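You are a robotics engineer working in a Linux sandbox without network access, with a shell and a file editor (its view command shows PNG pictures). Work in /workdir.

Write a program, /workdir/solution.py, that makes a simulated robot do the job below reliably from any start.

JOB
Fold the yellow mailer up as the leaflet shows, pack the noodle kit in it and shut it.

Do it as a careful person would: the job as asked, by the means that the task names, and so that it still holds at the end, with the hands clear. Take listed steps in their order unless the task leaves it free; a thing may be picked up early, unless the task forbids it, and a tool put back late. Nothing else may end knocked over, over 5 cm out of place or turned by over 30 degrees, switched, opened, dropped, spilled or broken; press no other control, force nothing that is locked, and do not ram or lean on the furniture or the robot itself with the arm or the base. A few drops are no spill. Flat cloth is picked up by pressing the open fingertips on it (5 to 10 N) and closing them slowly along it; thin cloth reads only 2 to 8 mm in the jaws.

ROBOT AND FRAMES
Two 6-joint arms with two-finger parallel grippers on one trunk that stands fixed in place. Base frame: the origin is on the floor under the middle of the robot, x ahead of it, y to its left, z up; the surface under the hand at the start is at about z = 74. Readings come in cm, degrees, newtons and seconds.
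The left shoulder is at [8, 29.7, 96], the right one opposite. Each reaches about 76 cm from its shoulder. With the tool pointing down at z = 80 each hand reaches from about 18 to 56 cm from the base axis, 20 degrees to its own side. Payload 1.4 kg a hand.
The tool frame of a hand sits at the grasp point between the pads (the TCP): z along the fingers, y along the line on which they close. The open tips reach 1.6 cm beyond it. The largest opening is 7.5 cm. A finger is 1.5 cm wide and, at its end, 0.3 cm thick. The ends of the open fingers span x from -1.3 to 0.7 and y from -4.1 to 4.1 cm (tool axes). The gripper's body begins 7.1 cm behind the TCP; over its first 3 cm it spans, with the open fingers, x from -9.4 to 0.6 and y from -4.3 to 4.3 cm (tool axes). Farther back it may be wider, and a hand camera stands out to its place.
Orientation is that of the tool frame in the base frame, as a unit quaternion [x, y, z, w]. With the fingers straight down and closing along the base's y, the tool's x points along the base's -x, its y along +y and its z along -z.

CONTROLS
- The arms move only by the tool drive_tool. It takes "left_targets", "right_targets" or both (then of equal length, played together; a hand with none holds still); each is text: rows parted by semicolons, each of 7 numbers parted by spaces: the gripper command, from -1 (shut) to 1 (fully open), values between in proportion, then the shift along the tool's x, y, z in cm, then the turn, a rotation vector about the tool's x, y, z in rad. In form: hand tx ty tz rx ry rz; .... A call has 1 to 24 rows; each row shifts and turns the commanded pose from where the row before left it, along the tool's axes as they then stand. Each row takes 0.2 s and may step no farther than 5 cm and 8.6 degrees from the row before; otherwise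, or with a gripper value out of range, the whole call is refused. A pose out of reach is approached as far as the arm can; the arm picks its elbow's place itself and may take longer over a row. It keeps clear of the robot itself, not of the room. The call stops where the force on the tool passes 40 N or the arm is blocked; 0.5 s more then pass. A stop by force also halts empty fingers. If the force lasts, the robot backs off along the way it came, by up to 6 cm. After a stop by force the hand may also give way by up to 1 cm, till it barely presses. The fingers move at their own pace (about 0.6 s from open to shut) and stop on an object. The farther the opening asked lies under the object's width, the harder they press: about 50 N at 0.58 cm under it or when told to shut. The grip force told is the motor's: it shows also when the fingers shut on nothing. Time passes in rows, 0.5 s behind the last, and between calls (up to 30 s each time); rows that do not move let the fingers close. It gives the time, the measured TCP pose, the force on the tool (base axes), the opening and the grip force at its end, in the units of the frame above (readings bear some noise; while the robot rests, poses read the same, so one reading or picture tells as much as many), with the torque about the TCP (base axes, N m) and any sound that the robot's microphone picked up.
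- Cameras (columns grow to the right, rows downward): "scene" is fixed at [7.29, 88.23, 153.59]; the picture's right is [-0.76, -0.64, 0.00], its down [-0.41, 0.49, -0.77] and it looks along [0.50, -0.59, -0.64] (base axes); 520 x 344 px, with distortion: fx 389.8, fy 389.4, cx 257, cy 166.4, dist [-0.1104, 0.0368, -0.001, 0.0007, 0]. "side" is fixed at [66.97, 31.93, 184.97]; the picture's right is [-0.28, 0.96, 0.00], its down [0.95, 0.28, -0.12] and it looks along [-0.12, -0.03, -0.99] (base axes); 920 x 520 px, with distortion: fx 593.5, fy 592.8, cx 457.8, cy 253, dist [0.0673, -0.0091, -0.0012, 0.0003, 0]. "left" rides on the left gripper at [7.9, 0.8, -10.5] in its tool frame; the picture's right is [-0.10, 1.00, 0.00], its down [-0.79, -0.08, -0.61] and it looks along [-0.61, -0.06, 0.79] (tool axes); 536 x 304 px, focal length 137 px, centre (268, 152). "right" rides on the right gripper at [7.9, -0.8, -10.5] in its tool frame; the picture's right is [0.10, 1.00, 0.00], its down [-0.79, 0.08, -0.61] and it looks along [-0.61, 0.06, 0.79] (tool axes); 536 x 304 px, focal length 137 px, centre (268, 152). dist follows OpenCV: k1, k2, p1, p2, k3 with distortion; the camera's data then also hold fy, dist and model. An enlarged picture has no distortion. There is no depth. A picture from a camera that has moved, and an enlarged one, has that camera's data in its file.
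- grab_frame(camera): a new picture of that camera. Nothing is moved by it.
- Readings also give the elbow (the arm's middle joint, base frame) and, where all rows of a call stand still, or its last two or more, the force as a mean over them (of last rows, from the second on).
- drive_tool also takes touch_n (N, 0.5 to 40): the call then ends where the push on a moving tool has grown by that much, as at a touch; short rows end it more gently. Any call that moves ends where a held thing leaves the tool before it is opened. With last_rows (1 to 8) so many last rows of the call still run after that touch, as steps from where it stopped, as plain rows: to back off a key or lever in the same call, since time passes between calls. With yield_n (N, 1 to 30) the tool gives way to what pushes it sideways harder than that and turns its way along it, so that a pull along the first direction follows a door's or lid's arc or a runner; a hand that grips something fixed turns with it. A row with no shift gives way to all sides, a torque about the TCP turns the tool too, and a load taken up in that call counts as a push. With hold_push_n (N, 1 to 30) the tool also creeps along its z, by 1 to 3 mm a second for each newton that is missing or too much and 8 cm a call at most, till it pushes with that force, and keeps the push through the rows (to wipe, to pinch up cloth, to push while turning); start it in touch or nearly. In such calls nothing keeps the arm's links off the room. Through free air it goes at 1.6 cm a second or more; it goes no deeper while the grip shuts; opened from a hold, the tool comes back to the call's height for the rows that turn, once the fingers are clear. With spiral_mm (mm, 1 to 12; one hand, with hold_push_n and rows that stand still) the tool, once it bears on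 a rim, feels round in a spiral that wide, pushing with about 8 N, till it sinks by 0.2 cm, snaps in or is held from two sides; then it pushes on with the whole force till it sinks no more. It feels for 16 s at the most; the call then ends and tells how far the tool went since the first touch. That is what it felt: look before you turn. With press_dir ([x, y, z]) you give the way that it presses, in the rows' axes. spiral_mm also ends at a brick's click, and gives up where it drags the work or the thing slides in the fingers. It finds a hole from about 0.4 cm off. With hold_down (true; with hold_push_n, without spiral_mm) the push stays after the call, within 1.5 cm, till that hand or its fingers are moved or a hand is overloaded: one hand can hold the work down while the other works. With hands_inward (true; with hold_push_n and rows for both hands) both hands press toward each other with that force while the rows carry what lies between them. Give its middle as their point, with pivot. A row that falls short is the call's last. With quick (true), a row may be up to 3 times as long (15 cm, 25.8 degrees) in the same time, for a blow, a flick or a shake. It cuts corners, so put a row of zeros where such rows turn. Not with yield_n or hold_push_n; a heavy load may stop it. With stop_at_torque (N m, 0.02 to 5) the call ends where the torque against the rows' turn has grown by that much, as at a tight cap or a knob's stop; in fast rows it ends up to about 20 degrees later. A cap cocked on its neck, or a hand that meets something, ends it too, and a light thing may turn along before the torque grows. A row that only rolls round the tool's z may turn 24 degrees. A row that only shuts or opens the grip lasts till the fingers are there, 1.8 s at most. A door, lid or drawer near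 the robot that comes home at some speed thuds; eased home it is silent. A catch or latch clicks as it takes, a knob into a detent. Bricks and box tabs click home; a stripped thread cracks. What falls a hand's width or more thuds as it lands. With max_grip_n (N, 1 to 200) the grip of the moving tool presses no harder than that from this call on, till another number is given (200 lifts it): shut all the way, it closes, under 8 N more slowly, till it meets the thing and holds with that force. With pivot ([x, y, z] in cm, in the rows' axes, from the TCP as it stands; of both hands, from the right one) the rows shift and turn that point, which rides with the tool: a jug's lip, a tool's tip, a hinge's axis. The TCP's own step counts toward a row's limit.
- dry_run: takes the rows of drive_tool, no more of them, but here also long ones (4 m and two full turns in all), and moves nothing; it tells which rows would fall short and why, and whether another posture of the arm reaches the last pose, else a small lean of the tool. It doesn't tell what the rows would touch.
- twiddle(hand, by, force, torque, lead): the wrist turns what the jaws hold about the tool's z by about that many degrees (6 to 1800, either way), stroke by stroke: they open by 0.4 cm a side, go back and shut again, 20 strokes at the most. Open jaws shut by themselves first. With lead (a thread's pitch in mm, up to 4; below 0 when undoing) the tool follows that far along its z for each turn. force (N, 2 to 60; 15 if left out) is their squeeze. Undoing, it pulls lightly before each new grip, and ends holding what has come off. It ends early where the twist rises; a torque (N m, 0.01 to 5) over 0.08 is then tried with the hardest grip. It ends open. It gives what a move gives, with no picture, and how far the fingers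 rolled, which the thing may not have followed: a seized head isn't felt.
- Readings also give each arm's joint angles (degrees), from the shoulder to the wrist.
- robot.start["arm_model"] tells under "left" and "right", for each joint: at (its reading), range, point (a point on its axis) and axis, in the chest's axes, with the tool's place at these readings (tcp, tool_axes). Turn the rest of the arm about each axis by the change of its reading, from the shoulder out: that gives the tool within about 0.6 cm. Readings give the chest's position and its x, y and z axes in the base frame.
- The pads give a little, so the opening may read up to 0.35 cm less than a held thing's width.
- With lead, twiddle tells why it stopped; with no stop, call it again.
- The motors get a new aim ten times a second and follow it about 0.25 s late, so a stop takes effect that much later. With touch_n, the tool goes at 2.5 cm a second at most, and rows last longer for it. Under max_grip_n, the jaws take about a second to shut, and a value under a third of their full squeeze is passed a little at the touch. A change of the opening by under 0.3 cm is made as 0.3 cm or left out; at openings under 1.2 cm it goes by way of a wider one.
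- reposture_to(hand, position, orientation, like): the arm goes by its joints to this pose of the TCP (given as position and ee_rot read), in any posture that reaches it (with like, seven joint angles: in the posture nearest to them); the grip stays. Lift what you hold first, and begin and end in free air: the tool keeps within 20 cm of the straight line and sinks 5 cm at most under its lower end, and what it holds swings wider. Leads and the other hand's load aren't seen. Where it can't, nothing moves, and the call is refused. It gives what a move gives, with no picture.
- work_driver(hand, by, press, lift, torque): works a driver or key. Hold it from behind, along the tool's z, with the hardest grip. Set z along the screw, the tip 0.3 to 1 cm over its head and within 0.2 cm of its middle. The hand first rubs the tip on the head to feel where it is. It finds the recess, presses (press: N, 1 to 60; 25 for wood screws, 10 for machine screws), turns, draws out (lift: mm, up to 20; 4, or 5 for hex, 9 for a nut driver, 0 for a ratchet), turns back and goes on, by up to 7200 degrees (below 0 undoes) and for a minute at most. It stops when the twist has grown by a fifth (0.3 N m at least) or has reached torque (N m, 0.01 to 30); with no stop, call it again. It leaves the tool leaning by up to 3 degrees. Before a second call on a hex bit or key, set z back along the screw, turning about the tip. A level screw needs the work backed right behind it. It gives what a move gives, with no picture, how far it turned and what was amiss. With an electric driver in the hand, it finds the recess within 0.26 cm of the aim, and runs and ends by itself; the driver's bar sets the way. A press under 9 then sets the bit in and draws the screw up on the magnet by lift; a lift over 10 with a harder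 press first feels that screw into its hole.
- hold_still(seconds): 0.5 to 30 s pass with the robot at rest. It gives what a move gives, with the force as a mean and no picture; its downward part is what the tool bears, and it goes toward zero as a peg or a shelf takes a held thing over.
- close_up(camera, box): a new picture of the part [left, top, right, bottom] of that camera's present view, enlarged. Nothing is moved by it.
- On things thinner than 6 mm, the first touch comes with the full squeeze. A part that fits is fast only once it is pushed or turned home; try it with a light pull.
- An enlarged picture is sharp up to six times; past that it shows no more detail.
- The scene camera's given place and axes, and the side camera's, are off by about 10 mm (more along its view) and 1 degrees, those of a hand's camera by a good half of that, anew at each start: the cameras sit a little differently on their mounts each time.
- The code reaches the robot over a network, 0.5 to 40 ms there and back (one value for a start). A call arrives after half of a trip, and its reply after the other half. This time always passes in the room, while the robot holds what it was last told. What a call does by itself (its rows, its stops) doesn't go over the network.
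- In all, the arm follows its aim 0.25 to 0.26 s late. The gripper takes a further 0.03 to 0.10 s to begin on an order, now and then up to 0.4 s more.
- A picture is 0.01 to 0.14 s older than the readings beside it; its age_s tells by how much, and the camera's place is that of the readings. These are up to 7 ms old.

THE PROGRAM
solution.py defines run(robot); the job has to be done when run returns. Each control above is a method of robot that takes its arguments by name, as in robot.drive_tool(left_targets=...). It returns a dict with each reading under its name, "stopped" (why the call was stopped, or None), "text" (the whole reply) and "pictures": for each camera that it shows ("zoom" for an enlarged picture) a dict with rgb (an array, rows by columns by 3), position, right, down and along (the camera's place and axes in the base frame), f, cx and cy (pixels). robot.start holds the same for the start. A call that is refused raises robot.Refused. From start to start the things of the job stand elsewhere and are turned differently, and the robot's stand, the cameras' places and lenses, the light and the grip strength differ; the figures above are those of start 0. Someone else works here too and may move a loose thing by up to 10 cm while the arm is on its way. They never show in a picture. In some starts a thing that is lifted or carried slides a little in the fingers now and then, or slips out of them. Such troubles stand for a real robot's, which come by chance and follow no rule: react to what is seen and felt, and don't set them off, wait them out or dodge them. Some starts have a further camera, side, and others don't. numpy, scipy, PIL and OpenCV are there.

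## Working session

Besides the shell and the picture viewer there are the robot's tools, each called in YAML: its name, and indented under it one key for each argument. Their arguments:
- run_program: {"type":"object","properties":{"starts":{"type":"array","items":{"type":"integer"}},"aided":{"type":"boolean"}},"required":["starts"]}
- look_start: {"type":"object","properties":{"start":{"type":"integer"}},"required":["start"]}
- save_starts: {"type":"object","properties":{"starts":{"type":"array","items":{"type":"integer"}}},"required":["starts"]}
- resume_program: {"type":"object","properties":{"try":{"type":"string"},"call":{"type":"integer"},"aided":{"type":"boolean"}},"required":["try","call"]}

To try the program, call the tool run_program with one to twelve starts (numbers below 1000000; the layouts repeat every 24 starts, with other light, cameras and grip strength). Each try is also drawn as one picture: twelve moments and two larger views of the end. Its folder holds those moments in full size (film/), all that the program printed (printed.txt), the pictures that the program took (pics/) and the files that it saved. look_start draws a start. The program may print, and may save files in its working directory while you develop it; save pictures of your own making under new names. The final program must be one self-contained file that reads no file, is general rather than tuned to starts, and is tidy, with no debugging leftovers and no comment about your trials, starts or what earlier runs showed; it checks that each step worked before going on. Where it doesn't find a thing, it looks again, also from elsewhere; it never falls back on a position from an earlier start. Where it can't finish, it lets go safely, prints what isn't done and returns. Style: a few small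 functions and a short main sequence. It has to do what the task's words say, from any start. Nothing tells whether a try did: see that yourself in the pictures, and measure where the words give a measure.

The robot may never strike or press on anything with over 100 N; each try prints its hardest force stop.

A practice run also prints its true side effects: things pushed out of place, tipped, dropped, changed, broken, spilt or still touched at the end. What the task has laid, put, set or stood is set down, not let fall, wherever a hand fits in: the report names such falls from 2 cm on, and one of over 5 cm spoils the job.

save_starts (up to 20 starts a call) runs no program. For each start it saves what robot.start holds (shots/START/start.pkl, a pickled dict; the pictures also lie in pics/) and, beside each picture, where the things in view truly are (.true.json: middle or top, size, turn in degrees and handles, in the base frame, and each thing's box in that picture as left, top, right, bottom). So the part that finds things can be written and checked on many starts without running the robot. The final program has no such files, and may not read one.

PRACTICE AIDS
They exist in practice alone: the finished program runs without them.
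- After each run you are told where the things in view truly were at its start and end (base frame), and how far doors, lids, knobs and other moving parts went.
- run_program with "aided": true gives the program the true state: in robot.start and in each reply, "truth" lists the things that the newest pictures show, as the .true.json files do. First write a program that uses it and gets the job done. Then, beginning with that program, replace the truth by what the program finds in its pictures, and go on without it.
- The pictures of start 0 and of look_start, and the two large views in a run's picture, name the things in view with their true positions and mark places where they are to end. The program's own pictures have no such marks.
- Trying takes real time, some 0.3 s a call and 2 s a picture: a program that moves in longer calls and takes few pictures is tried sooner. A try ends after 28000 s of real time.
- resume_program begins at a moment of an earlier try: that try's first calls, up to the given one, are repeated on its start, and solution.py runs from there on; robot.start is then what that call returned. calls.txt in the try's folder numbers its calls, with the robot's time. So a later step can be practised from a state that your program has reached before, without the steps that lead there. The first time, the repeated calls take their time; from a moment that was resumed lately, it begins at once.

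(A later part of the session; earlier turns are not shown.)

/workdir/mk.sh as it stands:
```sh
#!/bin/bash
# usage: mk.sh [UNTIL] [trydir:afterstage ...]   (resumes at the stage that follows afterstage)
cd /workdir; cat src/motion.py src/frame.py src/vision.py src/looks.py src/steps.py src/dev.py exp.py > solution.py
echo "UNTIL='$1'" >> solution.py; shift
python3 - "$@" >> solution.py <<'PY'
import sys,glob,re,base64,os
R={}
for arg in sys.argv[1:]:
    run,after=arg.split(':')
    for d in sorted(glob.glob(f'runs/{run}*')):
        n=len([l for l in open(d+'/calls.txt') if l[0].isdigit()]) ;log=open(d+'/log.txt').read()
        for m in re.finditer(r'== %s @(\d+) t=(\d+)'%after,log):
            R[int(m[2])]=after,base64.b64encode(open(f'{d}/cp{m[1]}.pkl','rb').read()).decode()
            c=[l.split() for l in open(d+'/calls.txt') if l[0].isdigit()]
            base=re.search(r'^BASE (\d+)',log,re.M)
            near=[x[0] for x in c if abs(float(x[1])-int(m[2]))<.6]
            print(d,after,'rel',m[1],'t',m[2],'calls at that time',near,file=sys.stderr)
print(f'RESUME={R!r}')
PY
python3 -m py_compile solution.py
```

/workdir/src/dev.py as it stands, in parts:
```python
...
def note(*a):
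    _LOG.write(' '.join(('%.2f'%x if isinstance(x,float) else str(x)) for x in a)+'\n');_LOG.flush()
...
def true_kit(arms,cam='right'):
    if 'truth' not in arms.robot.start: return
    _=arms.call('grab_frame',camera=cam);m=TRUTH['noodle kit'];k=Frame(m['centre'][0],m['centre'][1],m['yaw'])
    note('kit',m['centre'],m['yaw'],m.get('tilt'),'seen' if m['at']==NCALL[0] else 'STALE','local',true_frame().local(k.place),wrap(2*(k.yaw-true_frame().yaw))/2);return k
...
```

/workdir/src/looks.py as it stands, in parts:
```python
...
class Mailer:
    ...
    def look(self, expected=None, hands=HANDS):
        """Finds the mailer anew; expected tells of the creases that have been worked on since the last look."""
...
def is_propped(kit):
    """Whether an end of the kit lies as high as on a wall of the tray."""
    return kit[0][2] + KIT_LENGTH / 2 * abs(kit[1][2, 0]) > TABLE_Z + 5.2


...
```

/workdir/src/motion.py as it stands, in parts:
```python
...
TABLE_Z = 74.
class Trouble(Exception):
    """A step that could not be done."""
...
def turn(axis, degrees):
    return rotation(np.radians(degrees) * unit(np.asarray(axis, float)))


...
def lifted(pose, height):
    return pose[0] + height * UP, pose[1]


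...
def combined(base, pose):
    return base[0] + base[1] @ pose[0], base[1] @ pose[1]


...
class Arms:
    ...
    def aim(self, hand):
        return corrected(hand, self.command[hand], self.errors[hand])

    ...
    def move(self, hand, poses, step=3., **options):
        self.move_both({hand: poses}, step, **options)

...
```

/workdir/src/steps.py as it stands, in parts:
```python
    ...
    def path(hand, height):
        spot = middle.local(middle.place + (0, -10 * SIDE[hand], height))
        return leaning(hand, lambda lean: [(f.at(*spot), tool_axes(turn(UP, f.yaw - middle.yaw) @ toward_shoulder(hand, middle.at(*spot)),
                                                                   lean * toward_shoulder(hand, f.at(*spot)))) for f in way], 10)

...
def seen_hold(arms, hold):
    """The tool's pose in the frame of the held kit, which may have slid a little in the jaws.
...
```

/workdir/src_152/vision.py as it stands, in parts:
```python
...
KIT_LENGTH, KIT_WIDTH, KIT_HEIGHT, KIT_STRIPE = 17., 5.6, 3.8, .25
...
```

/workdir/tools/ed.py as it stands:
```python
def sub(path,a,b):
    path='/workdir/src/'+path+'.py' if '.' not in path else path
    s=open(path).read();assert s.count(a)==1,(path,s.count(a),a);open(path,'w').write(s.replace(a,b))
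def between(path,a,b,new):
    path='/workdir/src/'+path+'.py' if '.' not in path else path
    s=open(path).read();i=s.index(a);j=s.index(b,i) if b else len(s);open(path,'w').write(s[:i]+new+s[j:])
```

```bash
cd /workdir && cut -c1-150 runs/156_start49/log.txt | grep -v LOOK | head -120
```

```text
#4 KIT [ 67.2 -25.1  75.2] 5 pitch -1 fit [  6.1  -0.5  -2.2 -27.9 -32.2] score 3447/3747 err [ 0.6 -0.3 -0.7] 1 tilt 0
#4 KIT [ 66.7 -25.1  75.9] 4 pitch 0 fit [-0.3 -0.8  0.   0.   4.4] score 3120/3930 err [ 0.1 -0.3  0. ] 0 tilt 0
#8 kit gripped: M(42.2 0.2 -90 0) Lli=93 Lri=87 Lsi=90 Lwi=-4 Rli=92 Rri=88 Rsi=90 Rwi=-4 ba=91 fr=90  | r(25.3 24.4 1.2) lag(0.0 0.1 0.1) F(-0 1 1) w
#13 KIT [ 41.1 -24.4  84. ] -90 pitch 1 fit [ 0.1  0.  -0.   1.7  0. ] score 4390/5295 err [ 0.1 -0.6  0.2] 0 tilt 8
SLIP at 15
no slip by weak grip 5.60
kit [41.1, -14.6, 79.8] 89.00 29 seen local [15.72 -0.83  0.  ] 0.00
  trouble, kit goes back: injected slip
#19 kit in: M(42.2 1.1 -91 0)  | r(13.1 -0.4 20.1) lag(-0.1 0.1 -0.0) F(0 1 -1) w7.50
kit [41.1, -14.6, 79.8] 89.00 29 seen local [15.72 -0.83  0.  ] 0.00
#26 KIT [52.3 -4.5 43.1] -22 pitch 69 fit [  3.4  10.2 -31.4  77.5  28.4] score -125/209 err [ 11.2  10.1 -36.7] 69 tilt 29
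#28 KIT [ 40.6 -12.7  56.5] -84 pitch -9 fit [ 13.9  -0.8 -19.3  -9.3   7. ] score 116/142 err [ -0.5   1.9 -23.3] 7 tilt 29
#34 KIT [ 47.5 -12.9  36. ] -38 pitch 47 fit [ 12.4   5.5 -39.2  52.5  39.1] score 95/256 err [  6.4   1.7 -43.8] 53 tilt 29
#36 KIT [ 39.  -11.4  51.8] -94 pitch 18 fit [ 11.9  -2.4 -24.   17.8  -3.2] score 133/150 err [ -2.1   3.2 -28. ] -3 tilt 29
#41 KIT [ 48.5 -42.1  79.7] -89 pitch 35 fit [ 1.2 -4.   0.6  4.8  6. ] score 0/0 err [  7.4 -27.5  -0.1] 2 tilt 29
#41 KIT [ 37.1 -29.9  75.9] 103 pitch 0 fit [ 12.7   7.1   0.    0.  -41.3] score 0/0 err [ -4.  -15.3  -3.9] 14 tilt 29
#43 KIT [36.6 12.9 77.9] -97 pitch 41 fit [-8.4  1.8 -4.4 89.8 47. ] score -44/107 err [-4.5 27.5 -1.9] -6 tilt 29
#43 KIT [26.  45.1 75.9] 75 pitch 0 fit [ 24.   -3.2   0.    0.  -32.6] score 139/1646 err [-15.1  59.7  -3.9] -14 tilt 29
#47 KIT [ 41.4 -14.5  79.2] 89 pitch -28 fit [  2.5  -0.8   0.6 -57.2  18.3] score 8314/8523 err [ 0.3  0.1 -0.6] 0 tilt 29
#51 KIT [ 41.2 -14.6  79.7] -90 pitch 29 fit [ 0.   0.8 -0.2 -0.8  5.1] score 4378/4654 err [ 0.1 -0.  -0.1] 1 tilt 29
#56 kit gripped: M(42.2 1.1 -92 0)  | r(15.5 -0.6 5.3) lag(-0.1 0.3 -0.1) F(0 -1 0) w5.58
#63 KIT [ 40.7 -23.1  75.5] -92 pitch 0 fit [  3.6   3.3  -3.3 -28.4 -21.2] score 3931/4387 err [ 0.2 -0.1 -0.4] 0 tilt 0
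#63 KIT [ 40.5 -23.2  75.9] 88 pitch 0 fit [-0.2 -0.5  0.   0.   4.3] score 4346/4765 err [ 0.  -0.2  0. ] 0 tilt 0
#68 kit gripped:  | r(24.4 -0.9 1.5) lag(-0.0 0.1 -0.2) F(-0 -0 1) w5.58
#73 KIT [ 40.8 -23.1  83.7] -91 pitch 2 fit [-0.   0.  -0.3  1.4  0. ] score 8177/8552 err [ 0.1 -0.2  0. ] 0 tilt 7
SLIP at 11.50
no slip by weak grip 5.60
kit [41.0, -12.4, 79.9] 89.00 29 seen local [15.36 -0.7   0.  ] 2.00
  trouble, kit goes back: injected slip
#79 kit in: M(42.5 2.9 -93 0)  | r(10.4 -0.8 20.4) lag(0.0 0.4 -0.0) F(-0 0 -1) w7.50
kit [41.0, -12.4, 79.9] 89.00 29 seen local [15.36 -0.7   0.  ] 2.00
#86 KIT [ 225.9   -7.8 -603.1] -177 pitch -9 fit [   4.1  183.9 -678.9  216.7 1338. ] score -6/10 err [ 184.9    4.6 -683. ] -86 tilt 29
#88 KIT [39.1 -7.6 53.2] -87 pitch 35 fit [  9.5  -2.6 -22.3  34.9   4.5] score 335/348 err [ -1.9   4.8 -26.7] 4 tilt 29
#94 KIT [ 124.1  -14.4 -203.2] 160 pitch 3 fit [  14.1   82.8 -279.1  -30.6  610.9] score -30/50 err [  83.1   -2.  -283.1] 71 tilt 29
#96 KIT [45.7 -2.2 53.8] -7 pitch -29 fit [  5.8   4.6 -21.7 -41.3  75.2] score 404/1272 err [  4.7  10.2 -26.1] 84 tilt 29
#101 KIT [ 48.5 -42.1  79.7] -89 pitch 35 fit [ 1.2 -4.   0.6  4.8  6. ] score 0/0 err [  7.5 -29.7  -0.2] 2 tilt 29
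#101 KIT [ 37.4 -12.6  75.9] 100 pitch 0 fit [ 22.6  -7.1   0.    0.  -44.2] score 3014/3132 err [-3.6 -0.2 -4. ] 11 tilt 29
#105 KIT [ 41.1 -12.5  79.6] -92 pitch 28 fit [ 0.8  1.2  0.1 -1.4 -6.7] score 3753/4067 err [ 0.1 -0.1 -0.3] -1 tilt 29
#110 kit gripped:  | r(15.3 -0.9 5.1) lag(-0.1 0.2 -0.1) F(1 1 0) w5.58
#117 KIT [ 40.3 -21.3  75.6] -92 pitch 2 fit [  3.4   3.   -3.2 -27.1 -20.8] score 4060/4468 err [ 0.2 -0.1 -0.3] 0 tilt 0
#117 KIT [ 40.2 -21.4  75.9] 88 pitch 0 fit [-0.2 -0.3  0.   0.  -8. ] score 4317/4767 err [ 0.1 -0.2  0. ] 0 tilt 0
#122 kit gripped:  | r(24.4 -1.1 1.5) lag(-0.1 0.2 -0.2) F(1 0 3) w5.60
  !#126 stopped in row 5 (right hand): the held thing left the tool; the commanded pose is now the measured one
  trouble, kit goes back: a move was cut short: stopped in row 5 (right hand): the held thing left the tool; the commanded pose is now the measured on
#128 kit in:  | r(24.1 -0.2 20.2) lag(-0.0 0.1 0.0) F(0 0 -0) w7.46
kit [40.2, -21.2, 75.9] 89.00 0 seen local [24.18 -0.94  0.  ] 2.00
#135 KIT [81.3 55.9 81.2] 107 pitch 22 fit [ -55.2   39.     7.4 -161.1  133.5] score -17/245 err [41.1 77.1  5.3] 18 tilt 0
#137 KIT [ 55.6 -11.6  46.7] -69 pitch 0 fit [ 14.   14.2 -29.2  -0.5  23.6] score 0/0 err [ 15.4   9.6 -29.2] 22 tilt 0
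#143 KIT [76.1 48.7 82.3] 110 pitch 23 fit [ -47.9   34.     8.3 -156.6  142.1] score -12/257 err [35.9 69.9  6.4] 21 tilt 0
#145 KIT [ 43.2 -10.6  55.6] -67 pitch 48 fit [ 12.    1.5 -19.7  49.4  19. ] score 0/0 err [  3.   10.6 -20.3] 24 tilt 0
#150 KIT [ 52.8 -41.1  79.7] -84 pitch 38 fit [0. 0. 0. 8. 0.] score 0/0 err [ 12.6 -19.9   3.8] 7 tilt 0
#150 KIT [ 37.1 -29.9  75.9] 103 pitch 0 fit [ 12.7   7.1   0.    0.  -41.3] score 0/0 err [-3.1 -8.7  0. ] 14 tilt 0
#152 KIT [-20.6  17.8  63.5] 87 pitch -26 fit [ 46.   34.5   7.6 -50.4 -60.2] score 0/0 err [-60.8  39.  -12.4] -2 tilt 0
#152 KIT [ 37.6 -20.5  75.9] 87 pitch 0 fit [-0.3  1.7  0.   0.   2.9] score 567/1155 err [-2.6  0.7  0. ] -2 tilt 0
#156 KIT [ 40.3 -21.4  75.7] -92 pitch 0 fit [  4.    2.8  -2.8 -28.6 -21.3] score 3480/3819 err [ 0.1 -0.2 -0.2] -1 tilt 0
#156 KIT [ 40.3 -21.5  75.9] 88 pitch 0 fit [ 0.7 -1.8  0.   0.   4.2] score 3703/4079 err [ 0.1 -0.3  0. ] -1 tilt 0
#161 kit gripped:  | r(24.5 -0.8 1.5) lag(-0.1 -0.0 -0.2) F(1 -1 -0) w5.60
#166 KIT [ 40.7 -21.4  84. ] -92 pitch 1 fit [ 0.   0.  -0.1  1.1  0. ] score 7693/8552 err [ 0.1 -0.3  0.1] -1 tilt 7
SLIP at 18
no slip by weak grip 5.62
kit [41.0, -14.4, 79.2] 87.00 24 seen local [17.65 -0.58  0.  ] 0.00
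  trouble, kit goes back: injected slip
#172 kit in: M(42.5 3.2 -93 0)  | r(15.2 -0.2 20.1) lag(0.1 0.0 0.1) F(1 1 -1) w7.50
kit [41.0, -14.4, 79.2] 87.00 24 seen local [17.65 -0.58  0.  ] 0.00
#179 KIT [61.  33.9 72.6] 65 pitch -17 fit [-31.   19.4  -1.9 -95.1 118.9] score -12/194 err [20.  48.3 -6.6] -22 tilt 24
#181 KIT [ 55.6 -11.5  46.7] -69 pitch 0 fit [ 14.   14.2 -29.2  -0.5  23.6] score 0/0 err [ 14.6   2.9 -32.5] 24 tilt 24
#187 KIT [97.2 60.3 72.5] 66 pitch -37 fit [ -58.3   54.    -0.8 -123.5   60.6] score 0/0 err [56.2 74.7 -6.7] -21 tilt 24
#189 KIT [ 55.6 -11.5  46.7] -69 pitch 0 fit [ 14.   14.2 -29.2  -0.5  23.6] score 0/0 err [ 14.6   2.9 -32.5] 24 tilt 24
#194 KIT [ 48.5 -42.1  79.7] -89 pitch 35 fit [ 1.2 -4.   0.6  4.8  6. ] score 0/0 err [  7.5 -27.7   0.5] 4 tilt 24
#194 KIT [ 38.7 -21.5  75.9] 103 pitch 0 fit [ 17.3  -1.8   0.    0.  -40.8] score 0/0 err [-2.3 -7.1 -3.3] 16 tilt 24
#196 KIT [42.4  2.7 91.6] -3 pitch -66 fit [ -22.5    1.4    2.3 -116.3  -59.5] score 5787/6895 err [ 1.4 17.1 12.4] 90 tilt 24
#201 KIT [ 40.8 -13.6  80. ] -94 pitch 25 fit [ 2.1 -0.   1.3 -4.9 -9. ] score 2255/2394 err [-0.2  0.8  0.8] -1 tilt 24
#205 KIT [ 41.1 -14.6  79.3] -92 pitch 24 fit [ 1.4  1.   0.  -6.  -7.4] score 3985/4482 err [ 0.1 -0.2  0.1] 1 tilt 24
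#210 kit gripped:  | r(17.8 -0.7 4.9) lag(-0.1 0.1 -0.2) F(1 1 0) w5.58
#217 KIT [ 40.4 -21.   75.8] -89 pitch 7 fit [  3.2   3.3  -3.1 -22.1 -17.8] score 3966/4539 err [ 0.1 -0.2 -0.1] 4 tilt 0
#217 KIT [ 40.4 -21.1  75.9] 87 pitch 0 fit [-0.2 -0.7  0.   0.   2.7] score 4260/4765 err [ 0.1 -0.3  0. ] 0 tilt 0
#222 kit gripped:  | r(24.3 -1.0 1.5) lag(0.0 0.2 -0.2) F(-0 -0 0) w5.58
#227 KIT [ 40.5 -20.9  83.7] -92 pitch 1 fit [-0.1  0.  -0.3  1.6  0. ] score 8078/8516 err [ 0.1 -0.2  0. ] 0 tilt 7
#231 KIT [41.7  3.4 84.1] -91 pitch 0 fit [-0.1  0.  -0.2  2.4  0. ] score 8155/8631 err [ 0.1 -0.1  0.3] 1 tilt 8
#235 KIT [41.7  3.3 84. ] -92 pitch 0 fit [-0.1  0.  -0.2  2.4  0. ] score 7967/8435 err [-0.   0.   0.2] 0 tilt 8
#237 kit over:  | r(0.1 -0.9 2.9) lag(-0.3 0.3 0.1) F(0 -1 -1) w5.58
kit [41.6, 3.3, 77.1] 88.00 8 seen local [-0.05 -0.9   0.  ] 1.00
#239 KIT [41.6  3.2 77.3] -92 pitch -1 fit [-0.1  0.  -0.2  1.9  0. ] score 8040/8343 err [-0.  -0.1  0.2] 0 tilt 8
#242 kit in: M(41.9 3.2 -96 0)  | r(-0.0 -0.2 12.2) lag(-0.2 0.3 0.1) F(0 -0 -1) w7.50
kit [41.3, 3.3, 76.1] 86.00 0 seen local [-0.04 -0.61  0.  ] 2.00
#249 KIT [41.4  3.2 76.2] -94 pitch 0 fit [ 0.  -0.   0.3  0.4  0.9] score 3764/3892 err [ 0.1 -0.1  0.1] 0 tilt 0
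#255 KIT [41.3  3.2 76.3] -94 pitch 1 fit [ 0.  -0.1  0.4  1.4  1.2] score 3679/3793 err [ 0.  -0.1  0.2] 0 tilt 0
kit [41.3, 3.3, 76.1] 86.00 0 seen local [-0.04 -0.61  0.  ] 2.00
```

```bash
cd /workdir && python3 - <<'E'
import sys;sys.path.insert(0,'tools')
from ed import *
between('looks','def is_propped','def spot_kit','''def is_propped(kit):
    """Whether the kit lies as it would on a wall of the tray."""
    height, rise = kit[0][2] - TABLE_Z, KIT_LENGTH / 2 * abs(kit[1][2, 0])
    return height - rise > -1.5 and 5.2 < height + rise < 15


''')
E
cat > exp.py <<'E'
DROPS=[1]
_lower_into_tray=lower_into_tray
def lower_into_tray(m,hold):
    if not DROPS: return _lower_into_tray(m,hold)
    arms=m.arms;DROPS.pop();along=round(5+(arms.robot.start['left_position'][0]*137.3+arms.robot.start['right_position'][1]*59.1)%14,1);f=m.look(hands=['left'])
    at=lambda a:combined((f.at(a,-.3,8.3),turn(f.x,8)@f.axes),hold)
    arms.move('right',[lifted(arms.aim('right'),max(0,TABLE_Z+8-arms.aim('right')[0][2])),at(24)],step=2)
    hold=seen_hold(arms,hold)
    note('SLIP at',along)
    arms.move('right',[at(along+1)],step=2)
    arms.move('right',[(*at(along),6.6),at(along-1),(*at(along-2),0)],step=9)
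    true_kit(arms,'left');arms.reply['stopped']='left the tool'
    raise Trouble('injected slip')
E
./mk.sh none
```

```text
(no output)
```

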